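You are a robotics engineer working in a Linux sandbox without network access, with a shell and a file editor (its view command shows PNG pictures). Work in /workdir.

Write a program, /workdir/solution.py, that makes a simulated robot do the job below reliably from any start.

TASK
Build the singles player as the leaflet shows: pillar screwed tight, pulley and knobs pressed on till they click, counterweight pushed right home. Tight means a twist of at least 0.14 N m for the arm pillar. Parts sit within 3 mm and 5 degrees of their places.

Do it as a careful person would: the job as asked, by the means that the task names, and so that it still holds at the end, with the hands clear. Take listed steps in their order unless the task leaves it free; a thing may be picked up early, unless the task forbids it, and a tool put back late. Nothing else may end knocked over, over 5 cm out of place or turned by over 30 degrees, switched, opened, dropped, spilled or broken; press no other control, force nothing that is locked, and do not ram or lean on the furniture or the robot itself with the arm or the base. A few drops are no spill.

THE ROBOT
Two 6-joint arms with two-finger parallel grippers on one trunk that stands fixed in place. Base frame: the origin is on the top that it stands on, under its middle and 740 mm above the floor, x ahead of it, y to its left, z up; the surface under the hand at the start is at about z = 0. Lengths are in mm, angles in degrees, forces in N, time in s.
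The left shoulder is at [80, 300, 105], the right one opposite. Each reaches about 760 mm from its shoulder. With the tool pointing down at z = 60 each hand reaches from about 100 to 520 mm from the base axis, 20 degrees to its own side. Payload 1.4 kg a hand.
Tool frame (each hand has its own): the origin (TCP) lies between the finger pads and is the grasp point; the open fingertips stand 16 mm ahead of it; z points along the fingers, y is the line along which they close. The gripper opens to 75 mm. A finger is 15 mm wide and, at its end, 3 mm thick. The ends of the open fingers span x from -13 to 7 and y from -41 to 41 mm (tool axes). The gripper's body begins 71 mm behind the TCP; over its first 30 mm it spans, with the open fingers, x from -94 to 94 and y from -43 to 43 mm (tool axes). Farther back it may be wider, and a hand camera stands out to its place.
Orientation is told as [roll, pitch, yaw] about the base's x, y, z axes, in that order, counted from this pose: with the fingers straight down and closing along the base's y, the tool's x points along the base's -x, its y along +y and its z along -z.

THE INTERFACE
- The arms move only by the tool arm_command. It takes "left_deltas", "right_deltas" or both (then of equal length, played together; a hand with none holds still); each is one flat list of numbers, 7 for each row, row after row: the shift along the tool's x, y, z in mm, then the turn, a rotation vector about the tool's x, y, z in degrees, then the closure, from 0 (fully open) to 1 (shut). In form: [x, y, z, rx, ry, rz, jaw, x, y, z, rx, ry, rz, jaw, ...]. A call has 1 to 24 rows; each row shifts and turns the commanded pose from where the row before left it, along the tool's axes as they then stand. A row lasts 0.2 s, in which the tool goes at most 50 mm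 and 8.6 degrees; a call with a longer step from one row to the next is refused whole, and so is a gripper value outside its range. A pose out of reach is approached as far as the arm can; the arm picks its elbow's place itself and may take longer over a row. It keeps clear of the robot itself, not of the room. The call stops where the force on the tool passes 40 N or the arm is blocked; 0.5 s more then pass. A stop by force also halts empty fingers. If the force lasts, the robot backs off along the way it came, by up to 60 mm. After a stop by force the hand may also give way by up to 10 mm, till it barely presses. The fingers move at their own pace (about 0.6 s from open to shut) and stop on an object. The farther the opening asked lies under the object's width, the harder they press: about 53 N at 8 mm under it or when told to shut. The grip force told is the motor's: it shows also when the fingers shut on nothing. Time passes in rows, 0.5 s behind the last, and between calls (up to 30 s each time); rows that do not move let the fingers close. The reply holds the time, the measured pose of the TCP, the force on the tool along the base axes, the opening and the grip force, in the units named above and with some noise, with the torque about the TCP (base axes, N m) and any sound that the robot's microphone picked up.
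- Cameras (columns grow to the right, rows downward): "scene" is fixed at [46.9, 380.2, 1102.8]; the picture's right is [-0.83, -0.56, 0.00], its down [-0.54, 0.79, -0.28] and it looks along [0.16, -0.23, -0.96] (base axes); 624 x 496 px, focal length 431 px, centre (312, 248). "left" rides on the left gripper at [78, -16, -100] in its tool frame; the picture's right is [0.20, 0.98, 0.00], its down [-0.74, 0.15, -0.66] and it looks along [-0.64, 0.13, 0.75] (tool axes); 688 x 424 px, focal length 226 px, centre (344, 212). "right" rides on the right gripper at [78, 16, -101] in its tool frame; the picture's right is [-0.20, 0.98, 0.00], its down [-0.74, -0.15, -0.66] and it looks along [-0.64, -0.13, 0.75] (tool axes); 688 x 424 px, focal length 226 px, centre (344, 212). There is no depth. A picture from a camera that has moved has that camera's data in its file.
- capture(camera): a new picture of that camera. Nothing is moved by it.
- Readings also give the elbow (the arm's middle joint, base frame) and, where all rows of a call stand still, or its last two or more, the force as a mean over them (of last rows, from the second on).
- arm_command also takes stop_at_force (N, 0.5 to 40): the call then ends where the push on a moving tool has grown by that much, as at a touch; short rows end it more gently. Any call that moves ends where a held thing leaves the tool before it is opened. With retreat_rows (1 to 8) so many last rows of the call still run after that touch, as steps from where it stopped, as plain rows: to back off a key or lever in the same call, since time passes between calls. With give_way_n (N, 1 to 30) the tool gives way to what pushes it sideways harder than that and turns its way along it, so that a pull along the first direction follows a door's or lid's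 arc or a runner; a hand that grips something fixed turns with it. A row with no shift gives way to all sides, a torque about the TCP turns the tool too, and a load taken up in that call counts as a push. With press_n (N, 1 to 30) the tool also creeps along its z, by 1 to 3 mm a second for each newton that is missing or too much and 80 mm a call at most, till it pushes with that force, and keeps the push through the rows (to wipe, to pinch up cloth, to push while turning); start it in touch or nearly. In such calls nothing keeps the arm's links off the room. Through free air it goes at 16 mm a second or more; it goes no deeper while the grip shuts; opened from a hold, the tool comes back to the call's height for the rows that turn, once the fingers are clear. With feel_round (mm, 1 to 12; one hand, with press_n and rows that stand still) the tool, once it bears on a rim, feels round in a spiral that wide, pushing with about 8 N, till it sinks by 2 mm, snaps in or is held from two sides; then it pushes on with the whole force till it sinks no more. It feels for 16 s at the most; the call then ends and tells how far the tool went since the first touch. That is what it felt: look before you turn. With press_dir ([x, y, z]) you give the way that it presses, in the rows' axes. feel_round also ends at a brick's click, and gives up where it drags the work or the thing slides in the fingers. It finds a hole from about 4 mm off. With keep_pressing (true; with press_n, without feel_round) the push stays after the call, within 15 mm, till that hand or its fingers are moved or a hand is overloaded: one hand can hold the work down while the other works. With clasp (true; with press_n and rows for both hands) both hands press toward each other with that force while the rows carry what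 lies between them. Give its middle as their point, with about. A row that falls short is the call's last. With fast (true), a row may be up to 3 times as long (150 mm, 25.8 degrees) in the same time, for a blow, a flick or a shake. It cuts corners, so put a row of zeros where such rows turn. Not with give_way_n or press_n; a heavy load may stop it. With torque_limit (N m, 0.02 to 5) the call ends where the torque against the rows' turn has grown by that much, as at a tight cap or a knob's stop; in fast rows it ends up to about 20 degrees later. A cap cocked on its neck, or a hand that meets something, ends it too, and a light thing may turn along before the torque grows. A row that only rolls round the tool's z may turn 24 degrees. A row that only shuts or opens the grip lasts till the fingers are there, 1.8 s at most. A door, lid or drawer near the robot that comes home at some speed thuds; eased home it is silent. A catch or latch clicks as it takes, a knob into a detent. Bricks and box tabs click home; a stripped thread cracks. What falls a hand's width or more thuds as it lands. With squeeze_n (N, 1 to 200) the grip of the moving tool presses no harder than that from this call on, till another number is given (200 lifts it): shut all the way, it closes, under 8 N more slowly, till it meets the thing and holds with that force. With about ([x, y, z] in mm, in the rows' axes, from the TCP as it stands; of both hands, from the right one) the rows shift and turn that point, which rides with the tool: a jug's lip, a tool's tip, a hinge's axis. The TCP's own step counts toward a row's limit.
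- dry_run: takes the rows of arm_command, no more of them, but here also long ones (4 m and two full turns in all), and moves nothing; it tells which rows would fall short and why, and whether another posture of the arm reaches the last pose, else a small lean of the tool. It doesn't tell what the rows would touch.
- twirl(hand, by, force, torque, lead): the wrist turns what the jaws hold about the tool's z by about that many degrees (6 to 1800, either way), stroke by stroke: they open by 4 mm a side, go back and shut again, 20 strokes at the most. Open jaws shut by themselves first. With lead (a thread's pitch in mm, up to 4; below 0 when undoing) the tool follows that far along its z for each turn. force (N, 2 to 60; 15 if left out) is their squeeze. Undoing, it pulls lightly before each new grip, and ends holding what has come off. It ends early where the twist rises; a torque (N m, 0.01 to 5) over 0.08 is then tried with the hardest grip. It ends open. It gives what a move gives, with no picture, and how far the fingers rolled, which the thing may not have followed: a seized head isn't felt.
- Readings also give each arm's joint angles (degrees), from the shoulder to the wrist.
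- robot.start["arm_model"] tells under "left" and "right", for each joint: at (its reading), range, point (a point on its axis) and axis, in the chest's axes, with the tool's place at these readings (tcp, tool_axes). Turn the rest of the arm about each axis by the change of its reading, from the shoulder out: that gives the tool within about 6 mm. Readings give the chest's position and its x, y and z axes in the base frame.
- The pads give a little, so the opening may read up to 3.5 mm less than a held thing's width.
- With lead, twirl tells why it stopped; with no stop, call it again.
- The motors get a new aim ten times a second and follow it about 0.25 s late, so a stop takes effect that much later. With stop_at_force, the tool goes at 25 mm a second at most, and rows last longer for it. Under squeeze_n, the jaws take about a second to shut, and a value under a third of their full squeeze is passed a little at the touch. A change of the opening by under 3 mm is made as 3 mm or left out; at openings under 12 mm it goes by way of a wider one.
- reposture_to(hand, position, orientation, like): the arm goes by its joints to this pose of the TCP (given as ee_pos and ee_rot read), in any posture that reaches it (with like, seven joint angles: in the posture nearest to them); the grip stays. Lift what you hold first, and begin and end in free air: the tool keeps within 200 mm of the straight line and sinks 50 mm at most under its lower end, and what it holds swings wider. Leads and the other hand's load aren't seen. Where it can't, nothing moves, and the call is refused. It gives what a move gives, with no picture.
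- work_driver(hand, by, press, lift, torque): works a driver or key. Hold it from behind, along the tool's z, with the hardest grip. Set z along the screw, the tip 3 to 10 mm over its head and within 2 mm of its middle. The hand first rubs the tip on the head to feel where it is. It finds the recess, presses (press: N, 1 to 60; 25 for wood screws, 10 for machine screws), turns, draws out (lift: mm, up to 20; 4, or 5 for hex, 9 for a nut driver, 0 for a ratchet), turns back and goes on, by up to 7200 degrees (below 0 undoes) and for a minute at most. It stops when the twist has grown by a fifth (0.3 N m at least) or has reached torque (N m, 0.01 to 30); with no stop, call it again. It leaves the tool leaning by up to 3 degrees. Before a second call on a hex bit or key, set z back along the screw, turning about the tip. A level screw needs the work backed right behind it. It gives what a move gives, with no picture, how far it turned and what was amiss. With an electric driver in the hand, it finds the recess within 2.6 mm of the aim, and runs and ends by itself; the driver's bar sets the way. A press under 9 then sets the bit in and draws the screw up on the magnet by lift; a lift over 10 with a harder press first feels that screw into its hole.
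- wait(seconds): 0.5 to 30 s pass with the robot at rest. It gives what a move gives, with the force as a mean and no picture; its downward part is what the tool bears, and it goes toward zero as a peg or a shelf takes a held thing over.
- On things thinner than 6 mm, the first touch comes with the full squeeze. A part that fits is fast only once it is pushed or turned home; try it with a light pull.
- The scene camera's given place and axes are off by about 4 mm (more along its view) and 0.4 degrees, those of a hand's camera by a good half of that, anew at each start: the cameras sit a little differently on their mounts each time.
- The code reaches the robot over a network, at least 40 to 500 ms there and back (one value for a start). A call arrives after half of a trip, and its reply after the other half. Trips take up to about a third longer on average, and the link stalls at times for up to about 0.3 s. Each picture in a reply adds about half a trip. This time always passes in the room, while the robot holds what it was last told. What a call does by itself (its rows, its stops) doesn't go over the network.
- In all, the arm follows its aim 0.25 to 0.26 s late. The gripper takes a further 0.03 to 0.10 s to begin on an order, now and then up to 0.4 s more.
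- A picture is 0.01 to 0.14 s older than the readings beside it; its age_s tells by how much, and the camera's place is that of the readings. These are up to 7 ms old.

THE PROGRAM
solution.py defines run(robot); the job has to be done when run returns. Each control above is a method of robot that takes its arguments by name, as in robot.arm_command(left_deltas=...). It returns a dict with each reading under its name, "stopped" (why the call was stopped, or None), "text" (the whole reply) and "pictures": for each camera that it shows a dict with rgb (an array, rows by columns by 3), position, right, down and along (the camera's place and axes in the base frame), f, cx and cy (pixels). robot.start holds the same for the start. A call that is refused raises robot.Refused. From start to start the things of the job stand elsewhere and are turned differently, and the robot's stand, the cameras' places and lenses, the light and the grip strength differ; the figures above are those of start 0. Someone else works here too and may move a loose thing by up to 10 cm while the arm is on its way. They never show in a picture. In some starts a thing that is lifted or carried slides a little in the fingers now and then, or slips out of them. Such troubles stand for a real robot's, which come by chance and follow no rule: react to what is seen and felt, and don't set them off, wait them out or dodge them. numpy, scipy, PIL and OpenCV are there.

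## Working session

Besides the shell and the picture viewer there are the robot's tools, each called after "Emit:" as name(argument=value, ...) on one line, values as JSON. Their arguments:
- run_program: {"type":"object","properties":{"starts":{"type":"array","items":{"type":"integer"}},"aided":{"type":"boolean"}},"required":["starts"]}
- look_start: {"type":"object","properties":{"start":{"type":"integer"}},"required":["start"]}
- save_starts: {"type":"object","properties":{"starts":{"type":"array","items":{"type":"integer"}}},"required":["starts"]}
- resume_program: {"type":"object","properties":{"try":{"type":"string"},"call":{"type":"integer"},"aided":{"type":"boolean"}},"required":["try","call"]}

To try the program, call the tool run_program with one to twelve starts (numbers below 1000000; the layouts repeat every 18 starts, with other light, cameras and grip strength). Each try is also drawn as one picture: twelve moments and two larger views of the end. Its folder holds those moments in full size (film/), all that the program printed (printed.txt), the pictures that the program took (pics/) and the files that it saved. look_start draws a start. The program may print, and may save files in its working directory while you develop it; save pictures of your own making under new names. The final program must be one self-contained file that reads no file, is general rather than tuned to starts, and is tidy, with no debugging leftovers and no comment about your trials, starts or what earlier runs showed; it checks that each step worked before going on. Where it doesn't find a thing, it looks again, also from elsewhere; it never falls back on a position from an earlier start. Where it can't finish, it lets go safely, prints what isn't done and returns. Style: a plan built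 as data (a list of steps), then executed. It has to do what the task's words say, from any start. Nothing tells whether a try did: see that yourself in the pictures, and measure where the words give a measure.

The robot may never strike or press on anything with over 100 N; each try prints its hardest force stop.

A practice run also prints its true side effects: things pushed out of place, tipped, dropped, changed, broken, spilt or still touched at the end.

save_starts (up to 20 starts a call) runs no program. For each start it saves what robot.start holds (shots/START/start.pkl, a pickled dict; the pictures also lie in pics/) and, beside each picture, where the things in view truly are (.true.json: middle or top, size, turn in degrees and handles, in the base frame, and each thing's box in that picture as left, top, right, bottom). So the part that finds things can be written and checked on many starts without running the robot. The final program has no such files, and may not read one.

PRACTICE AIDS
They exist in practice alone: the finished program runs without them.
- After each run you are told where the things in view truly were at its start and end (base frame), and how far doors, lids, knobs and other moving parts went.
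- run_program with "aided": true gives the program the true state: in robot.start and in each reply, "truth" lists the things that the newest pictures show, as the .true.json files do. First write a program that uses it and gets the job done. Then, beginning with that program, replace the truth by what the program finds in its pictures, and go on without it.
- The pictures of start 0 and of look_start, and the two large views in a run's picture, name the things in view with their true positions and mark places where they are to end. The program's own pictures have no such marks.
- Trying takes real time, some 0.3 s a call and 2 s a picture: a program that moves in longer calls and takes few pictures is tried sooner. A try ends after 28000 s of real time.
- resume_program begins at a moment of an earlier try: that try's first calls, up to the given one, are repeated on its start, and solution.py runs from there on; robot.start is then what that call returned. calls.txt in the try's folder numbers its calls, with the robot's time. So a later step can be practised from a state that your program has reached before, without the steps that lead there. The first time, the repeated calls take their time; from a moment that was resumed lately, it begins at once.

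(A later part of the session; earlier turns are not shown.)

```bash
cd /workdir && python3 - <<'EOF'
import re,glob
for f in sorted(glob.glob('runs/02[0-3]_*/log.txt')):
    part=''
    for l in open(f):
        m=re.search(r'plan (\w+ \w+|counterweight)',l)
        if m: part=m[1]
        m=re.search(r'held sup ([\d.]+) (\d+) slid \[(.*?)\](.*)',l)
        if m:
            v=list(map(float,m[3].split()))
            if max(map(abs,v[3:]))>3 or max(abs(v[0]),abs(v[2]))>4.5: print(f[5:16],part,l.strip()[:150])
EOF
grep -h -B3 "held thing left" runs/0[12]*/log.txt | grep -E "held thing|plan|grasp" | cut -c1-110 | head -40
```

```text
020_start36 brass bearing [95 t256]   held sup 0.71 205 slid [-0.2  0.5 -0.3  0.9  5.2  0.1]
020_start36 arm rest [462 t769]   held sup 0.76 81 slid [-6.7 -0.3  0.8 -0.4 16.1  0.3]
020_start36 arm rest [464 t772]   held sup 0.65 91 slid [-4.3  0.1 -2.7 -0.4 13.4  0.2]  TRUE rel[-3.4 -1.  25.8] yaw -90.0 tilt 1
020_start36 arm rest [470 t777]   held sup 0.71 88 slid [-4.2  0.1 -3.  -0.2 13.4  0.7]  TRUE rel[-0.4 -1.  15.8] yaw -89.0 tilt 14
020_start36 arm rest [484 t806]   held sup 0.72 85 slid [-5.6 -0.5 -0.9 -1.1 15.1  0.9]  TRUE rel[-1.4  0.  16.8] yaw -89.0 tilt 14
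020_start36 arm rest [487 t808]   held sup 0.74 90 slid [-5.   0.5  0.4  0.5 24.3  3.1]  TRUE rel[ 1.6  0.  13.8] yaw -89.0 tilt 15
020_start36 arm rest [504 t840]   held sup 0.7 86 slid [-4.4  1.2  0.8  2.1 31.2  2.5]  TRUE rel[ 3.6  0.  14.8] yaw -87.0 tilt 26
020_start36 arm rest [524 t874]   held sup 0.79 74 slid [-11.2  -1.1   6.9  -1.4  24.3   0.3]  TRUE rel[-2.4  7.  19.8] yaw -91.0 tilt 1
020_start36 arm rest [529 t879]   held sup 0.71 75 slid [-9.1 -1.1  5.9 -2.3 32.9  1.8]  TRUE rel[ 8.6 -4.  14.8] yaw -90.0 tilt 25
020_start37 arm rest [605 t799]   held sup 0.7 109 slid [-1.3  0.1  3.5  0.9  9.8 -1.1]  TRUE rel[-0.6 -0.8 13.8] yaw 10.0 tilt 3
020_start37 arm rest [622 t830]   held sup 0.67 86 slid [-4.4  1.3  5.   0.   0.   0. ]  TRUE rel[ 6.5 -1.1 11.8] yaw 10.0 tilt 3
020_start37 arm rest [629 t836]   held sup 0.62 87 slid [-4.7  1.3  5.2  0.   0.   0. ]  TRUE rel[-5.9 -1.9 12.8] yaw 10.0 tilt 3
020_start37 arm rest [659 t876]   held sup 0.7 85 slid [-6.2  1.4  6.7  0.   0.   0. ]  TRUE rel[ 0.4 -1.  15.8] yaw 11.0 tilt 3
020_start37 arm rest [662 t879]   held sup 0.68 85 slid [-5.8  1.3  6.3  0.   0.   0. ]  TRUE rel[-7.8 -1.6 11.8] yaw 10.0 tilt 1
020_start37 arm rest [695 t926]   held sup 0.78 62 slid [-6.2  1.6  5.8  0.   0.   0. ]  TRUE rel[-1.6 -0.7  9.8] yaw 10.0 tilt 2
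020_start37 arm rest [721 t969]   held sup 0.68 86 slid [-0.9  0.6 -0.9 -1.3 -8.2 -0.1]  TRUE rel[-2.4  0.5 11.8] yaw 9.0 tilt 3
020_start37 arm rest [727 t974]   held sup 0.66 106 slid [-0.7  0.3  2.9  1.1  9.4 -1.7]  TRUE rel[-4.9 -2.1 11.8] yaw 9.0 tilt 6
020_start37 arm rest [749 t997]   held sup 0.69 75 slid [-6.5  2.1  4.8  0.   0.   0. ]  TRUE rel[-7.  -2.7 11.8] yaw 10.0 tilt 5
020_start37 arm rest [760 t1024]   held sup 0.69 81 slid [-6.1  2.   4.2  0.   0.   0. ]  TRUE rel[-10.   -2.2  15.8] yaw 10.0 tilt 5
020_start37 arm rest [767 t1029]   held sup 0.69 76 slid [-6.3  2.1  4.5  0.   0.   0. ]  TRUE rel[-10.   -2.2  11.8] yaw 10.0 tilt 4
020_start37 arm rest [778 t1055]   held sup 0.69 76 slid [-6.6  2.1  4.8  0.   0.   0. ]  TRUE rel[-7.8 -1.6 14.8] yaw 10.0 tilt 5
020_start37 arm rest [789 t1064]   held sup 0.7 82 slid [-5.8  2.   3.9  0.   0.   0. ]  TRUE rel[-10.3  -4.2  12.8] yaw 10.0 tilt 5
020_start37 arm rest [800 t1090]   held sup 0.72 82 slid [-5.9  2.   3.9  0.   0.   0. ]  TRUE rel[-5.6 -6.  14.8] yaw 10.0 tilt 4
020_start37 arm rest [807 t1095]   held sup 0.69 77 slid [-6.3  2.2  4.4  0.   0.   0. ]  TRUE rel[-9.3 -4.4 12.8] yaw 10.0 tilt 5
020_start37 arm rest [818 t1121]   held sup 0.71 81 slid [-5.2  1.8  3.   0.   0.   0. ]  TRUE rel[-4.2 -4.2 13.8] yaw 10.0 tilt 4
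020_start37 arm rest [827 t1128]   held sup 0.66 81 slid [-5.9  2.   3.8  0.   0.   0. ]  TRUE rel[-10.   -2.2  11.8] yaw 10.0 tilt 5
020_start37 arm rest [840 t1157]   held sup 0.71 80 slid [-7.6  2.4  7.4  0.   0.   0. ]
020_start38 tone arm [863 t1342]   held sup 0.66 329 slid [ 3.8  0.4 -6.8  0.   0.1 -0.1]  TRUE rel[-0.2  4.2 26. ] yaw -90.0 tilt 1
020_start38 tone arm [927 t1465]   held sup 0.65 330 slid [ 4.   0.2 -6.   0.   0.1 -0.4]  TRUE rel[-0.2  3.2 26. ] yaw -90.0 tilt 1
020_start40 tone arm [1224 t1561]   held sup 0.54 293 slid [ 1.6  0.2 -2.9  2.1 -9.8  4.9]
020_start40 tone arm [1226 t1564]   held sup 0.68 290 slid [ 1.4 -0.4 -4.9  3.4  1.4  6.2]  TRUE rel[-9.2  3.2 32. ] yaw -90.0 tilt 0
020_start40 tone arm [1229 t1568]   held sup 0.67 289 slid [ 0.9 -0.3 -4.5  3.4  1.3  6.2]  TRUE rel[-2.6  8.5 24. ] yaw -83.0 tilt 2
020_start40 tone arm [1240 t1598]   held sup 0.67 292 slid [ 1.7 -0.4 -5.2  3.2  2.1  6.4]  TRUE rel[-2.6  8.5 28. ] yaw -83.0 tilt 3
020_start40 tone arm [1244 t1603]   held sup 0.68 290 slid [ 1.4 -0.3 -5.1  3.6  1.1  6.2]  TRUE rel[ 0.3  7.2 23. ] yaw -83.0 tilt 2
020_start40 tone arm [1255 t1633]   held sup 0.67 290 slid [ 0.8 -0.3 -4.6  2.9  1.3  6.4]  TRUE rel[-0.5  9.3 25. ] yaw -83.0 tilt 2
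020_start40 tone arm [1263 t1641]   held sup 0.7 291 slid [ 1.3 -0.4 -5.   2.8  1.5  6.5]  TRUE rel[ 0.2  6.2 24. ] yaw -83.0 tilt 1
020_start40 tone arm [1278 t1675]   held sup 0.67 292 slid [ 1.6 -0.5 -5.3  2.6  2.1  6.6]  TRUE rel[-0.4 10.3 27. ] yaw -83.0 tilt 2
020_start40 tone arm [1282 t1679]   held sup 0.68 292 slid [ 1.9 -0.6 -5.7  2.8  1.6  6.5]  TRUE rel[-1.   4.3 24. ] yaw -83.0 tilt 1
020_start40 tone arm [1304 t1720]   held sup 0.66 290 slid [ 0.4 -0.2 -4.1  2.6  1.9  6.6]  TRUE rel[-0.7  7.3 27. ] yaw -83.0 tilt 2
020_start40 tone arm [1309 t1725]   held sup 0.68 292 slid [ 1.4 -0.5 -5.3  2.7  1.8  6.6]  TRUE rel[ 2.2  6.  23. ] yaw -83.0 tilt 1
020_start40 tone arm [1321 t1756]   held sup 0.69 296 slid [ 2.1 -0.6 -6.1  3.   2.1  6.6]  TRUE rel[ 0.5  9.2 28. ] yaw -83.0 tilt 2
020_start40 tone arm [1327 t1762]   held sup 0.68 291 slid [ 2.1 -0.5 -6.2  3.7  1.6  6.3]  TRUE rel[ 0.3  7.2 26. ] yaw -83.0 tilt 2
020_start41 arm rest [484 t829]   held sup 0.8 75 slid [-3.4 -0.8  4.9 -0.4  0.6 -0.3]  TRUE rel[-0.8  0.6 24.8] yaw -78.0 tilt 2
020_start41 tone arm [556 t942]   held sup 0.79 286 slid [ 2.   0.3 -2.7 -2.2  2.2 -3.1]  TRUE rel[-0.7  4.6 27. ] yaw -78.0 tilt 2
020_start41 tone arm [560 t946]   held sup 0.78 286 slid [ 2.   0.3 -2.7 -2.1  2.4 -3.2]  TRUE rel[ 0.4  5.4 24. ] yaw -79.0 tilt 2
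020_start41 tone arm [572 t974]   held sup 0.78 286 slid [ 2.2  0.3 -3.  -2.3  2.4 -3.5]  TRUE rel[-1.3  6.8 28. ] yaw -78.0 tilt 2
020_start41 tone arm [575 t977]   held sup 0.79 286 slid [ 2.2  0.4 -3.  -2.   2.5 -3.6]  TRUE rel[ 0.4  0.3 25. ] yaw -79.0 tilt 1
020_start41 tone arm [586 t1005]   held sup 0.79 285 slid [ 2.1  0.3 -2.9 -2.1  2.5 -3.8]  TRUE rel[-3.9  4.3 29. ] yaw -78.0 tilt 1
020_start41 tone arm [593 t1011]   held sup 0.79 286 slid [ 1.9  0.3 -2.6 -2.1  2.7 -3.9]  TRUE rel[-1.   3.6 26. ] yaw -78.0 tilt 1
020_start41 tone arm [607 t1042]   held sup 0.78 285 slid [ 1.7  0.3 -2.4 -2.5  3.  -4.1]  TRUE rel[ 0.2  4.4 28. ] yaw -78.0 tilt 2
020_start41 tone arm [616 t1050]   held sup 0.79 285 slid [ 1.9  0.3 -2.7 -2.2  2.7 -4.1]  TRUE rel[-1.   3.6 25. ] yaw -78.0 tilt 1
020_start41 tone arm [629 t1082]   held sup 0.78 287 slid [ 1.4  0.3 -2.1 -1.5  2.7 -4.4]
020_start41 tone arm [644 t1100]   held sup 0.77 286 slid [ 0.5  0.4 -2.9 -0.3  0.4 -5.8]
020_start41 tone arm [646 t1103]   held sup 0.77 282 slid [ 1.5  0.7 -4.1 -1.   1.2 -5.9]  TRUE rel[ 5.7  1.2 39. ] yaw -73.0 tilt 0
020_start41 tone arm [652 t1109]   held sup 0.76 282 slid [ 1.4  0.5 -4.  -1.3  1.1 -5.9]  TRUE rel[-2.9  4.  23. ] yaw -78.0 tilt 2
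020_start41 tone arm [664 t1138]   held sup 0.78 281 slid [ 1.5  0.6 -4.1 -1.1  1.1 -6.1]  TRUE rel[-3.9  4.3 27. ] yaw -78.0 tilt 2
020_start41 tone arm [668 t1142]   held sup 0.75 283 slid [ 1.3  0.5 -3.9 -1.5  1.1 -6. ]  TRUE rel[-1.   3.6 24. ] yaw -78.0 tilt 0
020_start41 tone arm [679 t1170]   held sup 0.76 283 slid [ 1.5  0.5 -4.2 -1.6  1.2 -6.1]  TRUE rel[-1.9  3.8 25. ] yaw -78.0 tilt 1
020_start41 tone arm [685 t1175]   held sup 0.75 283 slid [ 1.8  0.6 -4.4 -1.8  1.2 -6.1]  TRUE rel[-0.5  5.6 24. ] yaw -78.0 tilt 0
020_start41 tone arm [696 t1204]   held sup 0.77 284 slid [ 1.5  0.6 -4.1 -1.4  1.3 -6.3]  TRUE rel[-0.7  4.6 24. ] yaw -78.0 tilt 2
020_start41 tone arm [700 t1207]   held sup 0.75 284 slid [ 1.4  0.5 -4.1 -1.8  1.2 -6.3]  TRUE rel[-0.4  1.5 25. ] yaw -78.0 tilt 1
020_start41 tone arm [713 t1237]   held sup 0.77 285 slid [ 1.5  0.6 -4.1 -1.3  1.4 -6.5]  TRUE rel[-1.   3.6 26. ] yaw -78.0 tilt 2
020_start41 tone arm [718 t1242]   held sup 0.75 284 slid [ 1.4  0.6 -3.9 -1.6  1.3 -6.4]  TRUE rel[ 0.   3.4 25. ] yaw -78.0 tilt 0
020_start41 tone arm [730 t1270]   held sup 0.77 285 slid [ 1.4  0.6 -4.  -1.4  1.5 -6.5]  TRUE rel[-0.7  4.6 29. ] yaw -78.0 tilt 2
020_start41 tone arm [735 t1275]   held sup 0.77 284 slid [ 1.6  0.5 -4.2 -1.9  1.3 -6.5]  TRUE rel[-1.   3.6 26. ] yaw -78.0 tilt 0
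020_start41 tone arm [753 t1311]   held sup 0.77 284 slid [ 0.6  0.3 -3.1 -1.   0.8 -6.5]
020_start41 tone arm [770 t1330]   held sup 0.75 284 slid [ 1.3  0.2 -2.5 -1.2  1.2 -7.1]
020_start41 tone arm [772 t1333]   held sup 0.76 286 slid [ 2.1  0.4 -3.6 -2.   1.6 -7.2]  TRUE rel[ 6.7  1.  38. ] yaw -71.0 tilt 1
020_start41 tone arm [776 t1337]   held sup 0.77 287 slid [ 2.1  0.4 -3.6 -1.7  1.9 -7.2]  TRUE rel[-3.1  3.1 24. ] yaw -78.0 tilt 1
020_start41 tone arm [787 t1366]   held sup 0.78 286 slid [ 2.2  0.5 -3.7 -1.7  2.1 -7.3]  TRUE rel[-1.7  4.8 26. ] yaw -79.0 tilt 2
020_start41 tone arm [793 t1371]   held sup 0.77 287 slid [ 2.2  0.5 -3.7 -1.8  2.1 -7.3]  TRUE rel[-0.7  4.6 24. ] yaw -78.0 tilt 1
020_start41 tone arm [804 t1399]   held sup 0.77 287 slid [ 2.2  0.4 -3.8 -1.9  2.1 -7.3]  TRUE rel[-1.   3.6 26. ] yaw -78.0 tilt 1
020_start41 tone arm [808 t1403]   held sup 0.77 286 slid [ 2.2  0.5 -3.7 -1.5  2.2 -7.3]  TRUE rel[-0.3  6.6 24. ] yaw -79.0 tilt 1
020_start41 tone arm [819 t1432]   held sup 0.77 287 slid [ 2.2  0.5 -3.7 -1.6  2.3 -7.4]  TRUE rel[-2.1  8.  28. ] yaw -78.0 tilt 2
020_start41 tone arm [826 t1438]   held sup 0.78 286 slid [ 2.   0.5 -3.6 -1.6  2.3 -7.3]  TRUE rel[-0.2  2.4 24. ] yaw -78.0 tilt 1
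020_start41 counterweight right [858 t1474]   held sup 0.82 146 slid [-8.3 -1.   4.3  0.  -0.1  0. ]
020_start41 counterweight right [860 t1478]   held sup 0.75 132 slid [-7.7 -0.9  3.5  0.  -0.1  0. ]  TRUE rel[ 0.6  2.  40.7] yaw -75.0 tilt 90
020_start41 counterweight right [866 t1484]   held sup 0.82 109 slid [-6.8 -0.9  2.5  0.  -0.1  0. ]  TRUE rel[-1.1 -1.  27.7] yaw -75.0 tilt 90
020_start41 counterweight right [876 t1493]   held sup 0.74 96 slid [-7.4 -0.8  3.2 -0.3 -2.4 -1.4]  TRUE rel[-0.7 -1.  10.3] yaw -75.0 tilt 91
020_start42 arm rest [550 t806]   held sup 0.78 99 slid [-4.7  1.5 -6.4  2.4 19.7  1.7]
020_start42 arm rest [552 t810]   held sup 0.68 118 slid [-1.2  1.5 -9.3  2.4 19.8  2. ]  TRUE rel[ 0.7  3.5 26.8] yaw 1.0 tilt 1
020_start42 arm rest [559 t816]   held sup 0.69 64 slid [-5.5 -0.3 -5.9  0.   0.   0. ]  TRUE rel[ 9.6  1.1 12.8] yaw 3.0 tilt 21
020_start42 arm rest [574 t846]   held sup 0.67 58 slid [-5.9 -0.5 -5.3  0.   0.   0. ]  TRUE rel[ 1.6  1.4 14.8] yaw 2.0 tilt 1
020_start42 arm rest [586 t856]   held sup 0.72 68 slid [-3.9  0.  -8.6  0.   0.   0. ]  TRUE rel[-2.5 -1.4 12.8] yaw 1.0 tilt 0
020_start42 arm rest [605 t890]   held sup 0.68 56 slid [-8.2 -1.3 -3.3  0.   0.   0. ]  TRUE rel[ 0.6  1.5 13.8] yaw 2.0 tilt 1
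020_start42 arm rest [614 t897]   held sup 0.7 74 slid [-4.3  0.2 -7.9 -0.1  5.   0.1]  TRUE rel[-6.3  3.7 11.8] yaw 2.0 tilt 0
020_start42 arm rest [629 t929]   held sup 0.69 55 slid [-6.7 -0.9 -7.   0.   0.   0. ]  TRUE rel[-1.5 -0.5  9.8] yaw 2.0 tilt 1
020_start42 arm rest [641 t938]   held sup 0.72 60 slid [-4.7 -0.5 -9.9  0.   0.   0. ]  TRUE rel[-4.5 -1.4 11.8] yaw 2.0 tilt 5
020_start42 arm rest [652 t954]   held sup 0.68 52 slid [-7.2 -0.6 -6.9  0.   0.   0. ]  TRUE rel[ 0.5 -0.5  7.8] yaw 2.0 tilt 4
020_start42 arm rest [661 t961]   held sup 0.73 55 slid [-6.1 -0.9 -8.4  0.   0.   0. ]  TRUE rel[-2.5 -1.4 11.8] yaw 2.0 tilt 5
020_start42 arm rest [672 t981]   held sup 0.74 100 slid [ -1.3   0.2 -11.8  -0.7  18.8   2.8]  TRUE rel[ 1.5 -0.6 10.8] yaw 2.0 tilt 4
020_start42 arm rest [724 t1047]   held sup 0.65 83 slid [-4.7 -1.2  7.   0.   0.   0. ]  TRUE rel[-2.4  1.6 14.8] yaw 2.0 tilt 1
020_start42 arm rest [750 t1078]   held sup 0.67 83 slid [-5.  -1.2  6.8  0.   0.   0. ]  TRUE rel[-2.4  1.6 13.8] yaw 2.0 tilt 1
020_start42 arm rest [761 t1105]   held sup 0.74 101 slid [-2.2 -0.1  5.5  1.7 16.7  3.2]  TRUE rel[ 4.8  6.3 15.8] yaw 2.0 tilt 0
020_start42 arm rest [769 t1112]   held sup 0.79 109 slid [-1.4 -0.3  6.7 -1.3 26.2  4.1]  TRUE rel[-0.5 -0.5 12.8] yaw 5.0 tilt 15
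020_start42 arm rest [787 t1145]   held sup 0.83 98 slid [-2.7  0.1  6.4 -0.2 17.6  0.5]  TRUE rel[ 4.4 -3.7 18.8] yaw 6.0 tilt 26
020_start42 arm rest [842 t1228]   held sup 0.8 108 slid [-0.6  0.   2.4 -0.2 15.1  2.4]
020_start43 tone arm [489 t819]   held sup 0.76 286 slid [ 0.5  0.4 -2.  -1.6  0.7 -5. ]
020_start43 tone arm [491 t822]   held sup 0.78 286 slid [ 1.5  0.6 -3.1 -2.6  1.  -5. ]  TRUE rel[ 2.8  1.2 37. ] yaw -85.0 tilt 0
020_start43 tone arm [500 t830]   held sup 0.77 283 slid [ 0.9  0.3 -2.4 -2.6  1.  -4.9]  TRUE rel[-2.2  5.2 24. ] yaw -90.0 tilt 2
020_start43 tone arm [511 t858]   held sup 0.78 284 slid [ 1.2  0.4 -2.9 -3.   0.8 -5. ]  TRUE rel[-3.2  5.2 26. ] yaw -91.0 tilt 2
020_start43 tone arm [516 t863]   held sup 0.79 284 slid [ 0.7  0.3 -2.2 -2.4  1.2 -5.2]  TRUE rel[-3.2  5.2 26. ] yaw -91.0 tilt 2
020_start43 tone arm [527 t891]   held sup 0.78 283 slid [ 0.8  0.4 -2.5 -2.3  1.1 -5.4]  TRUE rel[-2.2  3.2 27. ] yaw -91.0 tilt 2
020_start43 tone arm [531 t894]   held sup 0.78 284 slid [ 1.1  0.4 -2.6 -2.4  1.3 -5.4]  TRUE rel[-3.2  4.2 27. ] yaw -90.0 tilt 1
020_start43 tone arm [548 t927]   held sup 0.77 284 slid [ 1.1  0.5 -2.7 -2.7  1.4 -5.5]  TRUE rel[-3.2  8.2 27. ] yaw -91.0 tilt 1
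020_start43 tone arm [553 t931]   held sup 0.76 283 slid [ 0.9  0.4 -2.5 -2.4  1.5 -5.6]  TRUE rel[-2.2  3.2 25. ] yaw -91.0 tilt 2
020_start43 tone arm [565 t960]   held sup 0.78 283 slid [ 1.1  0.4 -2.7 -2.6  1.5 -5.6]  TRUE rel[-2.2  4.2 28. ] yaw -90.0 tilt 1
020_start43 tone arm [570 t964]   held sup 0.76 283 slid [ 0.9  0.3 -2.5 -2.8  1.5 -5.5]  TRUE rel[-0.2  3.2 25. ] yaw -90.0 tilt 1
020_start43 tone arm [582 t993]   held sup 0.78 281 slid [ 0.8  0.3 -2.5 -3.1  1.3 -5.5]  TRUE rel[-2.2  5.2 27. ] yaw -91.0 tilt 2
020_start43 tone arm [588 t998]   held sup 0.76 282 slid [ 1.1  0.3 -2.8 -3.1  1.4 -5.5]  TRUE rel[-4.2  4.2 25. ] yaw -91.0 tilt 2
020_start43 tone arm [602 t1030]   held sup 0.78 284 slid [ 0.4  0.3 -2.  -2.5  1.4 -5.8]
020_start43 tone arm [639 t1086]   held sup 0.79 288 slid [ 2.3  0.4 -2.7 -1.7  1.4 -3.4]  TRUE rel[-2.2  6.2 29. ] yaw -90.0 tilt 2
020_start43 tone arm [645 t1092]   held sup 0.79 288 slid [ 2.4  0.4 -2.8 -1.7  1.6 -3.5]  TRUE rel[-3.2  3.2 25. ] yaw -90.0 tilt 1
020_start43 tone arm [657 t1121]   held sup 0.78 287 slid [ 2.2  0.3 -2.6 -1.9  1.6 -3.7]  TRUE rel[-3.2  6.2 27. ] yaw -90.0 tilt 1
020_start43 tone arm [664 t1127]   held sup 0.78 288 slid [ 2.5  0.3 -2.9 -1.8  1.6 -3.8]  TRUE rel[-3.2  5.2 26. ] yaw -90.0 tilt 1
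020_start43 tone arm [679 t1158]   held sup 0.78 288 slid [ 2.3  0.3 -2.7 -1.9  1.8 -4. ]  TRUE rel[-3.2  8.2 26. ] yaw -90.0 tilt 1
020_start43 tone arm [683 t1162]   held sup 0.8 288 slid [ 2.2  0.2 -2.5 -2.   2.1 -4.1]  TRUE rel[-1.2  2.2 26. ] yaw -90.0 tilt 1
020_start43 tone arm [699 t1194]   held sup 0.78 287 slid [ 2.3  0.3 -2.7 -2.   1.9 -4.3]  TRUE rel[-3.2  5.2 28. ] yaw -90.0 tilt 1
< truncated lines 119-219 >
...volume knob [554 t1020]   held sup 0.79 99 slid [-0.5 -0.1 -0.5  0.1  4.3  0. ]  TRUE rel[-2.   0.1 21. ] yaw 152.0 tilt 0
022_start54 volume knob [558 t1024]   held sup 0.72 99 slid [-0.6 -0.1 -0.5  0.1  4.3  0. ]  TRUE rel[ 1.  -1.9 13. ] yaw 152.0 tilt 3
022_start55 spoked platter [272 t545]   held sup 0.7 876 slid [ 1.9  0.6  5.   0.1 -0.2  0.1]
022_start55 spoked platter [274 t551]   held sup 0.75 862 slid [ 2.   0.4  5.2  0.1 -0.3  0.2]  TRUE rel[-4.4  1.4 13. ] yaw 97.0 tilt 1
022_start55 spoked platter [277 t555]   held sup 0.75 862 slid [ 2.   0.3  5.1  0.1 -0.3  0.2]  TRUE rel[-1.5  0.9 14. ] yaw 97.0 tilt 1
022_start55 tone arm [697 t1115]   held sup 0.58 279 slid [  3.6   0.3  -2.    1.8 -13.    5.4]
022_start55 tone arm [699 t1122]   held sup 0.81 266 slid [-0.2  0.5 -0.6  1.5  1.   8. ]  TRUE rel[-14.   -3.5  35. ] yaw 2.0 tilt 1
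022_start55 tone arm [703 t1126]   held sup 0.83 267 slid [-0.2  0.5 -0.5  1.5  1.   8. ]  TRUE rel[-2.   1.5 29. ] yaw 11.0 tilt 2
022_start55 speed knob [815 t1295]   held sup 0.87 65 slid [-3.9 -0.7  3.  -0.4  6.7  0.2]
022_start55 speed knob [818 t1300]   held sup 0.8 66 slid [-3.4 -0.8  3.1 -0.4  6.7  0.2]  TRUE rel[ 3.1  3.  23. ] yaw -58.0 tilt 2
022_start55 speed knob [820 t1304]   held sup 0.79 65 slid [-3.5 -0.6  3.1 -0.4  6.7  0.2]  TRUE rel[-2.5 -0.1 16. ] yaw -58.0 tilt 8
022_start56 volume knob [797 t1274]   held sup 0.86 96 slid [-2.6 -0.5  0.3  1.   4.8 -0.2]
022_start56 volume knob [800 t1280]   held sup 0.83 96 slid [-2.3 -0.4 -0.2  1.   4.8 -0.2]  TRUE rel[-3.   0.1 25. ] yaw 79.0 tilt 1
022_start56 volume knob [806 t1288]   held sup 0.84 96 slid [-2.1 -0.4 -0.5  1.   4.8 -0.2]  TRUE rel[ 1.  -1.9 14. ] yaw 79.0 tilt 4
022_start56 volume knob [831 t1319]   held sup 0.82 96 slid [-2.  -0.3 -0.7  1.   4.8 -0.2]  TRUE rel[ 0.   0.1 12. ] yaw 79.0 tilt 5
022_start56 volume knob [834 t1322]   held sup 0.82 96 slid [-1.9 -0.3 -0.9  0.9  4.8 -0.2]  TRUE rel[ 0.   0.1 14. ] yaw 79.0 tilt 3
022_start56 volume knob [855 t1350]   held sup 0.82 97 slid [-1.8 -0.3 -1.   0.9  4.8 -0.2]  TRUE rel[ 0.   0.1 13. ] yaw 79.0 tilt 5
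022_start56 volume knob [859 t1354]   held sup 0.83 96 slid [-1.8 -0.3 -1.   0.9  4.8 -0.2]  TRUE rel[ 1.   2.1 14. ] yaw 78.0 tilt 3
022_start56 volume knob [883 t1385]   held sup 0.84 96 slid [-1.8 -0.2 -1.1  0.9  4.9 -0.2]  TRUE rel[ 0.   0.1 14. ] yaw 78.0 tilt 5
022_start56 volume knob [887 t1390]   held sup 0.84 96 slid [-1.8 -0.2 -1.1  0.9  4.9 -0.2]  TRUE rel[ 1.  -1.9 15. ] yaw 78.0 tilt 3
022_start56 volume knob [917 t1427]   held sup 0.84 96 slid [-1.8 -0.2 -1.2  0.9  4.9 -0.2]  TRUE rel[ 0.   0.1 13. ] yaw 77.0 tilt 5
022_start56 volume knob [921 t1432]   held sup 0.84 96 slid [-1.8 -0.2 -1.2  0.9  4.9 -0.2]  TRUE rel[ 2.   0.1 14. ] yaw 77.0 tilt 3
022_start56 speed knob [957 t1480]   held sup 0.87 70 slid [-5.  -0.9  5.3  0.3  6.6  0. ]
022_start56 speed knob [960 t1489]   held sup 0.85 70 slid [-4.9 -0.9  5.1  0.3  6.6  0. ]  TRUE rel[-0.8 -1.7 23. ] yaw 55.0 tilt 0
022_start56 speed knob [965 t1495]   held sup 0.81 70 slid [-4.7 -0.8  5.   0.3  6.6  0. ]  TRUE rel[ 4.2 -2.7 19. ] yaw 56.0 tilt 6
022_start56 speed knob [980 t1532]   held sup 0.82 70 slid [-4.6 -0.8  4.8  0.3  6.7  0. ]  TRUE rel[ 4.2 -1.7 21. ] yaw 55.0 tilt 7
022_start56 speed knob [984 t1537]   held sup 0.82 70 slid [-4.5 -0.8  4.6  0.3  6.7  0. ]  TRUE rel[ 4.2 -1.7 18. ] yaw 55.0 tilt 5
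022_start57 singles adapter [338 t716]   held sup 0.79 239 slid [-1.5  0.3  2.6  0.1  4.6  0. ]  TRUE rel[ 0.8  0.7 10.8] yaw -175.0 tilt 4
022_start57 singles adapter [348 t729]   held sup 0.81 239 slid [-1.5  0.2  2.8  0.1  4.6  0. ]  TRUE rel[ 1.1 -0.3 13.8] yaw -175.0 tilt 9
022_start57 singles adapter [405 t837]   held sup 0.81 238 slid [-2.3  0.3  2.   0.7  4.7 -0.1]  TRUE rel[-0.1  0.4 13.8] yaw -179.0 tilt 4
022_start57 singles adapter [412 t845]   held sup 0.82 238 slid [-2.3  0.3  2.1  0.7  4.7 -0.1]  TRUE rel[ 4.4 -1.6 16.8] yaw -179.0 tilt 8
022_start57 singles adapter [423 t864]   held sup 0.81 235 slid [-2.6  0.4  2.2  0.7  4.8 -0.1]  TRUE rel[ 0.3 -1.5 15.8] yaw -179.0 tilt 7
022_start57 singles adapter [432 t875]   held sup 0.81 235 slid [-2.8  0.4  2.4  0.7  4.8 -0.1]  TRUE rel[ 2.7 -3.  16.8] yaw -179.0 tilt 7
022_start57 singles adapter [456 t918]   held sup 0.8 239 slid [-1.8  0.2  1.3  0.3  5.  -0.1]  TRUE rel[-0.1  0.4 13.8] yaw 179.0 tilt 4
022_start57 singles adapter [464 t927]   held sup 0.83 238 slid [-1.8  0.3  1.4  0.3  5.  -0.1]  TRUE rel[ 0.1 -0.5 13.8] yaw 180.0 tilt 9
023_start58 speed knob [1605 t1268]   held sup 0.63 109 slid [ 1.5 -0.2 -5.1  0.   0.   0. ]  TRUE rel[-1.3  1.7  4. ] yaw -126.0 tilt 11
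023_start58 speed knob [1607 t1270]   held sup 0.55 117 slid [ 2.3  0.7 -6.8  0.   0.   0. ]  TRUE rel[-1.4  0.7  4. ] yaw -126.0 tilt 11
023_start59 tone arm [1647 t1868]   held sup 0.75 283 slid [-4.1 -1.1  3.3 -2.3  0.7 -7.5]
023_start60 tone arm [1015 t1041]   held sup 0.82 296 slid [ 1.   0.3 -1.3  3.8  0.4  5.4]
023_start60 counterweight left [1202 t1275]   held sup 0.68 145 slid [-2.   0.3  0.1  0.   3.2  0.4]  TRUE rel[-5.1  5.  35.7] yaw -178.0 tilt 90
023_start60 counterweight left [1206 t1279]   held sup 0.69 142 slid [-2.2  0.3  0.4  0.   3.2  0.4]  TRUE rel[-0.3 -2.  30.5] yaw 180.0 tilt 86
023_start60 counterweight left [1215 t1287]   held sup 0.65 142 slid [-2.3  0.4  0.4  0.   3.2  0.4]  TRUE rel[ 0.2  0.  14.5] yaw -179.0 tilt 87
023_start61 arm rest [523 t1079]   held sup 0.81 73 slid [-3.5 -0.8  4.6 -0.2  1.9  0.7]
023_start63 tone arm [804 t1276]   held sup 0.75 315 slid [-2.2 -0.5  0.8 -1.   0.8  5.7]
023_start63 tone arm [827 t1334]   held sup 0.75 315 slid [-1.1 -0.5  2.4 -1.6  0.8  5.4]
023_start63 tone arm [830 t1344]   held sup 0.68 317 slid [-1.1 -0.5  2.3 -1.6  0.9  5.4]  TRUE rel[-5.9  1.3 35. ] yaw -97.0 tilt 2
023_start63 tone arm [834 t1348]   held sup 0.7 316 slid [-1.1 -0.5  2.2 -1.6  0.9  5.4]  TRUE rel[-0.9 -1.7 26. ] yaw -90.0 tilt 2
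023_start64 arm rest [751 t1838]   held sup 0.72 81 slid [-9.3 -1.   4.  -1.6 24.3  0.2]  TRUE rel[ 1.5  2.8 15. ] yaw 16.0 tilt 0
023_start66 idler wheel [396 t891]   held sup 0.77 160 slid [ 1.4  0.3 -2.1  0.   3.2  0. ]  TRUE rel[ 0.8  0.  32.4] yaw 126.0 tilt 0
023_start66 idler wheel [401 t895]   held sup 0.74 159 slid [ 1.4  0.2 -2.1  0.   3.2  0. ]  TRUE rel[-0.2  1.  25.4] yaw 127.0 tilt 3
023_start66 idler wheel [417 t927]   held sup 0.75 160 slid [ 1.3  0.3 -2.   0.   3.2  0. ]  TRUE rel[ 0.8  3.  26.4] yaw 126.0 tilt 3
023_start66 idler wheel [424 t932]   held sup 0.72 159 slid [ 1.4  0.2 -2.2  0.   3.2  0. ]  TRUE rel[ 0.8  0.  21.4] yaw 126.0 tilt 3
023_start66 tone arm [1187 t1578]   held sup 0.65 298 slid [-2.3  1.5  3.8  4.3 -3.1 -2. ]
023_start66 tone arm [1190 t1587]   held sup 0.73 282 slid [-1.5  0.5  1.2 -0.3  2.6 -5.9]  TRUE rel[ 5.1  0.3 34. ] yaw -85.0 tilt 0
023_start66 tone arm [1193 t1589]   held sup 0.72 282 slid [-1.4  0.5  1.2 -0.3  2.6 -5.8]  TRUE rel[-0.9  0.3 28. ] yaw -91.0 tilt 2
023_start67 spoked platter [304 t590]   held sup 0.72 827 slid [ 0.6  0.  -4.6  0.5  0.2 -0.2]  TRUE rel[-6.4  3.6 18. ] yaw -10.0 tilt 1
023_start67 spoked platter [306 t592]   held sup 0.75 827 slid [ 0.7  0.4 -4.7  0.9  0.3 -0.3]  TRUE rel[-3.5 -1.  14. ] yaw -10.0 tilt 2
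023_start67 spoked platter [321 t630]   held sup 0.75 834 slid [ 0.7  0.5 -4.8  1.   0.5 -0.4]  TRUE rel[-0.3 -1.4 15. ] yaw -10.0 tilt 1
023_start67 spoked platter [326 t635]   held sup 0.76 837 slid [ 0.7  0.5 -4.8  1.1  0.6 -0.5]  TRUE rel[ 0.5 -0.2 16. ] yaw -10.0 tilt 0
023_start67 spoked platter [339 t652]   held sup 0.76 838 slid [ 0.7  0.5 -4.8  1.1  0.7 -0.5]  TRUE rel[ 0.5 -0.2 15. ] yaw -10.0 tilt 1
023_start67 spoked platter [344 t658]   held sup 0.76 827 slid [ 0.7  0.5 -4.8  1.2  0.7 -0.5]  TRUE rel[-0.5 -0.4 13. ] yaw -10.0 tilt 1
023_start67 spoked platter [357 t675]   held sup 0.77 827 slid [ 0.7  0.6 -4.8  1.2  0.8 -0.6]  TRUE rel[-0.5 -0.4 15. ] yaw -10.0 tilt 1
023_start67 spoked platter [360 t679]   held sup 0.77 825 slid [ 0.7  0.5 -4.8  1.2  0.8 -0.6]  TRUE rel[-0.9 -3.5 13. ] yaw -10.0 tilt 1
023_start67 spoked platter [371 t694]   held sup 0.76 831 slid [ 0.6  0.5 -4.8  1.1  0.8 -0.6]  TRUE rel[-1.3 -1.6 16. ] yaw -10.0 tilt 0
023_start67 spoked platter [374 t697]   held sup 0.76 836 slid [ 0.6  0.6 -4.8  1.1  0.9 -0.6]  TRUE rel[ 2.6 -0.8 15. ] yaw -10.0 tilt 1
023_start67 spoked platter [388 t731]   held sup 0.76 885 slid [-3.4  0.5 -4.6  0.3 18.5 -3.4]  TRUE rel[ 5.6 -0.2 16. ] yaw -7.0 tilt 18
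023_start67 spoked platter [393 t739]   held sup 0.76 873 slid [-3.4  0.5 -4.6  0.3 18.5 -3.4]  TRUE rel[-2.5 -0.8 15. ] yaw -11.0 tilt 0
023_start67 spoked platter [410 t781]   held sup 0.74 882 slid [-3.5  0.5 -4.6  0.3 18.9 -3.4]
023_start67 tone arm [847 t1610]   held sup 0.52 297 slid [  6.5  -0.2  -3.5   0.4 -20.9   4.7]
023_start67 tone arm [850 t1620]   held sup 0.59 300 slid [  7.3  -0.4  -4.3   0.4 -20.9   4.7]  TRUE rel[-7.4 -4.2 35. ] yaw -19.0 tilt 0
023_start67 tone arm [854 t1631]   held sup 0.55 299 slid [  7.1  -0.3  -4.4   0.4 -20.9   4.7]
023_start67 volume knob [1352 t2473]   held sup 0.85 146 slid [ 1.2  0.3 -2.1 -0.6 -4.4  0.1]
023_start67 volume knob [1431 t2629]   held sup 0.85 159 slid [ 0.8  0.2 -1.2 -0.8 -3.5  0.1]  TRUE rel[ 7.4 -2.5 41. ] yaw 26.0 tilt 6
023_start67 volume knob [1436 t2635]   held sup 0.82 159 slid [ 0.9  0.2 -1.4 -0.8 -3.5  0.1]  TRUE rel[-1.   1.2 41. ] yaw 26.0 tilt 3
023_start67 volume knob [1451 t2671]   held sup 0.85 158 slid [  1.8   0.3  -1.5  -0.9 -11.    0. ]  TRUE rel[ 1.9 -1.3 41. ] yaw 27.0 tilt 8
023_start67 volume knob [1456 t2677]   held sup 0.85 158 slid [  2.3   0.1  -1.8  -1.8 -15.5   0. ]  TRUE rel[-3.  -0.5 41. ] yaw 28.0 tilt 3
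023_start67 volume knob [1467 t2708]   held sup 0.83 159 slid [  2.7   0.3  -1.6  -1.9 -24.2  -0.1]  TRUE rel[-23.2   6.1  40. ] yaw 31.0 tilt 4
023_start67 volume knob [1472 t2715]   held sup 0.81 166 slid [  6.3  -1.   -4.5  -3.2 -37.2  -0.6]  TRUE rel[-18.2   0.2  40. ] yaw 30.0 tilt 8
023_start67 volume knob [1487 t2754]   held sup 0.78 166 slid [  5.6  -0.1  -4.   -3.3 -37.3  -0.6]
023_start67 volume knob [1490 t2758]   held sup 0.77 165 slid [  5.1   0.   -3.4  -3.3 -37.3  -0.6]
023_start67 volume knob [1493 t2762]   held sup 0.8 163 slid [  4.9   0.1  -3.1  -3.3 -37.3  -0.6]
023_start67 volume knob [1496 t2767]   held sup 0.8 163 slid [  4.7   0.2  -2.9  -3.3 -37.3  -0.6]
023_start67 volume knob [1499 t2772]   held sup 0.84 163 slid [  4.6   0.2  -2.6  -3.3 -37.4  -0.6]
023_start67 volume knob [1502 t2777]   held sup 0.83 162 slid [  4.4   0.2  -2.4  -3.3 -37.4  -0.6]
023_start67 volume knob [1505 t2782]   held sup 0.82 162 slid [  4.3   0.2  -2.2  -3.3 -37.4  -0.6]
023_start67 volume knob [1508 t2787]   held sup 0.82 162 slid [  4.3   0.2  -2.2  -3.3 -37.4  -0.6]
023_start67 volume knob [1511 t2792]   held sup 0.83 162 slid [  4.3   0.2  -2.1  -3.3 -37.4  -0.6]
023_start67 volume knob [1514 t2797]   held sup 0.83 162 slid [  4.2   0.2  -2.1  -3.3 -37.5  -0.6]
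023_start67 volume knob [1517 t2801]   held sup 0.83 162 slid [  4.2   0.2  -2.   -3.4 -37.5  -0.6]
023_start67 volume knob [1520 t2806]   held sup 0.83 162 slid [  4.2   0.2  -2.   -3.4 -37.5  -0.6]
023_start67 volume knob [1523 t2811]   held sup 0.83 162 slid [  4.1   0.2  -2.   -3.4 -37.5  -0.6]
023_start67 volume knob [1526 t2816]   held sup 0.83 161 slid [  4.2   0.2  -1.9  -3.4 -37.6  -0.6]
023_start67 volume knob [1529 t2821]   held sup 0.83 162 slid [  4.2   0.2  -2.   -3.4 -37.6  -0.6]
023_start67 volume knob [1532 t2826]   held sup 0.83 161 slid [  4.1   0.2  -1.9  -3.4 -37.6  -0.6]
023_start67 volume knob [1535 t2831]   held sup 0.81 161 slid [  4.1   0.2  -2.   -3.4 -37.6  -0.6]
023_start67 volume knob [1538 t2836]   held sup 0.83 161 slid [  4.1   0.2  -2.   -3.4 -37.6  -0.6]
023_start67 volume knob [1541 t2841]   held sup 0.8 161 slid [  4.1   0.2  -1.9  -3.4 -37.7  -0.6]
023_start67 volume knob [1544 t2845]   held sup 0.83 161 slid [  4.2   0.2  -1.9  -3.4 -37.7  -0.6]
023_start67 volume knob [1547 t2850]   held sup 0.83 162 slid [  4.2   0.2  -2.   -3.4 -37.7  -0.6]
023_start68 tone arm [597 t1131]   held sup 0.82 280 slid [-2.3  0.2  0.6 -0.8  0.9 -6.2]
023_start68 tone arm [628 t1204]   held sup 0.81 276 slid [-1.5  0.1  0.2 -2.3  1.1 -9.3]
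023_start68 tone arm [630 t1210]   held sup 0.82 275 slid [-1.3  0.1 -0.1 -2.3  1.1 -9.3]  TRUE rel[ 8.9 -0.5 38. ] yaw -160.0 tilt 1
023_start68 tone arm [636 t1216]   held sup 0.87 275 slid [-1.2  0.1 -0.2 -2.3  1.2 -9.3]  TRUE rel[-0.2  0.1 28. ] yaw -170.0 tilt 1
   [1345] arm_command : head pan, tilt: [18.6, 61.9] | stopped in row 5 (left hand): the held thing left the t
[298 t492] grasp right lean 30 width -0.4 miss [ 0.5 -0.8  0.7 -0.4 -0.1  0.1]
   [301] arm_command : stopped in row 13 (right hand): the held thing left the tool; the commanded pose is now
[252 t472] grasp left lean 8 width -0.5 miss [ 0.1 -1.3 -0.3 -0.2  0.   0.2]
   [255] arm_command : stopped in row 24 (left hand): the held thing left the tool; the commanded pose is now 
[808 t1648] grasp left lean 7 width -1.6 miss [ 0.7  0.1  1.1 -0.1  0.1 -0.3]
   [811] arm_command : stopped in row 6 (left hand): the held thing left the tool; the commanded pose is now t
[279 t469] plan spoked platter left final cost [0. 0.] q [-30.  39.  72.  52.  96.  26.] [ 31.   3. 109.  52. 
[288 t482] grasp left lean 15 width -0.2 miss [-1.1 -1.3 -0.5  0.3 -0.8  0. ]
   [289] arm_command : stopped in row 5 (left hand): the held thing left the tool; the commanded pose is now t
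[503 t734] plan arm pillar left final cost [0. 0.] q [ 71.  16. 109.  47.  86.  -1.] [-5. 29. 80. 63. 88.  6.]
[510 t748] grasp left lean 7 width -1.4 miss [ 0.1  0.   0.8  0.3  0.3 -0.1]
   [511] arm_command : stopped in row 5 (left hand): the held thing left the tool; the commanded pose is now t
[1013 t1039] grasp right lean 37 width -1.6 miss [ 0.2  0.8  0.5 -0.1 -0.5  0.3]
   [1016] arm_command : stopped in row 5 (right hand): the held thing left the tool; the commanded pose is now
[92 t236] plan brass bearing left final cost [0. 0.] q [ 20. -19. 142.  48.  94.  13.] [37. 19. 94. 57. 92.  0
[101 t285] grasp left lean 8 width -2.0 miss [ 1.   0.4 -0.1  0.   0.3 -0.1]
   [102] arm_command : stopped in row 5 (left hand): the held thing left the tool; the commanded pose is now t
[770 t1284] plan tone arm right final cost [0.1 0.3] q [-20.  21. 102.  44.  74. -44.] [  8. -20. 127.  74. 11
[776 t1299] grasp right lean 22 width -1.3 miss [-0.6  0.3 -0.1 -0.1  0.1  0. ]
   [777] arm_command : stopped in row 5 (right hand): the held thing left the tool; the commanded pose is now 
[1103 t1596] plan tone arm right final cost [0.  0.1] q [-19.  17. 108.  52.  86. -33.] [ -6. -17. 125.  73.  
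[1108 t1615] grasp right lean 8 width -1.7 miss [-0.1  0.1  1.1  0.1  0.2 -0.5]
   [1109] arm_command : stopped in row 4 (right hand): the held thing left the tool; the commanded pose is now
```

```bash
cd /workdir && cat dev/ch.py dev/ci.py | cut -c1-330
```

```text
"""chains of in-hand pictures with truth, stored for quick tests of inspect"""
from pv import *
import pickle,os
def mid_of(part):
    D=dots_of(part.solids);return (D.min(0)+D.max(0))/2
def chains(run):
    c,get,out,d=views_of(run);built=-1;res=[];cur=None
    for l in open(f'/workdir/runs/{run}/log.txt'):
        m=re.match(r'== checkpoint \d+: built (\d+)',l)
        if m: built=int(m[1]);cur=None
        if re.match(r'\[\d+ t\d+\] grasp',l): cur=dict(run=run,k=built,rows=[]);res.append(cur)
        m=re.match(r'\[(\d+) t\d+\] +held',l)
        if m and cur is not None and int(m[1]) in out and len(cur['rows'])<7:
            n=int(m[1]);v=get(n);step=PLAN[built];T=v.truth;p=T['walnut plinth'];r=dict(n=n,both='TRUE' in l,t=T.get(step.part.name),log=l)
            if r['both']:
                P=d['cks'][max(x for x in d['cks'] if x<=n)]['plinth'];TP=shift(*p['centre'][:2],PLINTH_TOP)@rz(p['yaw'])
                asm=[s for st in PLAN[:built] for s in placed(st.part.solids,st.seat)]
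                f=fit([v],PLINTH+asm,P,(5,5,4,1,1,1.5),P@shift(*step.seat[:3,3]));r.update(P=P,G=f.pose@inv(TP),plinth=f.pose,sup=f.support)
            r.update(rgb=v.rgb,names=v.names,T=v.T,f=v.focal,centre=v.centre,tool=v.arm.tool(v.q),screens=[(s.at) for s in v.screens[:4]],width=v.width)
            cur['rows'].append(r)
    return [c for c in res if any(r['both'] for r in c['rows'])]
def view_of(r):
    v=View(dict(rgb=r['rgb'],position=[0,0,0],right=[1,0,0],down=[0,1,0],along=[0,0,1],f=r['f'],cx=r['centre'][0]+.5,cy=r['centre'][1]+.5));v.T=r['T'];v.names=r['names'];v.q=None
    v.screens=placed([*fingers(r['width']),*HAND],r['tool']);return v
if __name__=='__main__':
    for run in sys.argv[1:]: pickle.dump(chains(run),open(f'/workdir/dev/ds/ch_{run}.pkl','wb'));print(run,flush=True)
from ch import *
import glob,types
def load(ks):
    return [c for f in sorted(glob.glob('/workdir/dev/ds/ch_*.pkl')) for c in pickle.load(open(f,'rb')) if c['k'] in ks]
def truth_pose(r,part,step):
    t=r['t'];R=rz(t['yaw'])
    if part is WEIGHT: R=R@rx(-90)
    return r['G']@shift(*t['centre'])@R@shift(*-mid_of(part))
def play(ch,inspect,rng):
    step=PLAN[ch['k']];part=step.part;first=next(r for r in ch['rows'] if r['both'])
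    if first['t']['tilt']%90>3 and first['t']['tilt']<87: return []
    X=truth_pose(first,part,step);T=first['tool']
    X=T@shift(*rng.normal(size=3)*(1,.3,1))@inv(T)@X
    class A:
        def tool(s,q=None): return s.T
    b=Builder.__new__(Builder);arm=A();b.taken=b.held=Hold(arm,X,inv(X)@T,part.width(0),0);out=[]
    for r in ch['rows']:
        arm.T=r['tool'];v=view_of(r)
        scr=placed(PLINTH,r['P'])+[s for st in PLAN[:ch['k']] for s in placed(st.part.solids,r['P']@st.seat)] if r['both'] else ()
        b.plinth=r.get('P',first['P'])
        try: f=inspect(b,v,part,scr)
        except Trouble as e: out.append((r['n'],None));continue
        if r['both'] and r['sup']>.55:
            e=move(f.pose,mid_of(part))-move(r['G'],r['t']['centre']);fx=unit(arm.T[:3,0]*(1,1,0));fy=np.cross(UP,fx)
            tilt=angle_between(f.pose[:3,2],r['G'][:3,2]);tilt=min(tilt,180-tilt)
            out.append((r['n'],np.array([e@fx,e@fy,e[2],tilt-r['t']['tilt'],f.support]),f,v))
    return out
def report(ks,variants,show=2.):
    C=load(ks)
    for k in ks:
        for name,ins in variants.items():
            rng=np.random.default_rng(1);E=[];bad=[]
            for ch in C:
                if ch['k']==k:
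                    for o in play(ch,ins,rng):
                        if o[1] is None: bad.append(f"{ch['run'][-2:]}:{o[0]} ASTRAY");continue
                        E.append(o[1])
                        if norm(o[1][:2])>show or abs(o[1][3])>4: bad.append(f"{ch['run'][-2:]}:{o[0]}{o[1][:4].round(0).astype(int)}")
            if E: E=np.array(E);print(PLAN[k].part.name[-7:],name,len(E),'med',np.median(E,0),'mad',1.5*np.median(abs(E-np.median(E,0)),0)[:3],*bad[:9],len(bad),flush=True)
if __name__=='__main__':
    report(list(map(int,sys.argv[1:])),{'old':Builder.inspect})
```

```bash
cd /workdir && cp -r src /tmp/src_023 && export OMP_NUM_THREADS=1 OPENBLAS_NUM_THREADS=1 && ls dev/ds | grep ch_ | tr '\n' ' ' && df -h /workdir | tail -1 && (cd dev && (timeout 560 python3 ch.py 023_start{58,59,60,61,62,63} & timeout 560 python3 ch.py 023_start{64,65,66,67,68,75}; wait))
```

```text
ch_020_start36.pkl ch_020_start37.pkl ch_020_start38.pkl ch_020_start40.pkl ch_020_start41.pkl ch_020_start42.pkl ch_020_start43.pkl ch_020_start44.pkl ch_020_start45.pkl ch_022_start46.pkl ch_022_start47.pkl ch_022_start48.pkl ch_022_start49.pkl ch_022_start50.pkl ch_022_start51.pkl ch_022_start52.pkl ch_022_start53.pkl ch_022_start54.pkl ch_022_start55.pkl ch_022_start56.pkl ch_022_start57.pkl /dev/vda        252G  6.1G   76G   8% /
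023_start64
023_start58
023_start59
023_start65
023_start60
023_start66
023_start61
023_start62
023_start67
023_start63
023_start68
023_start75
```

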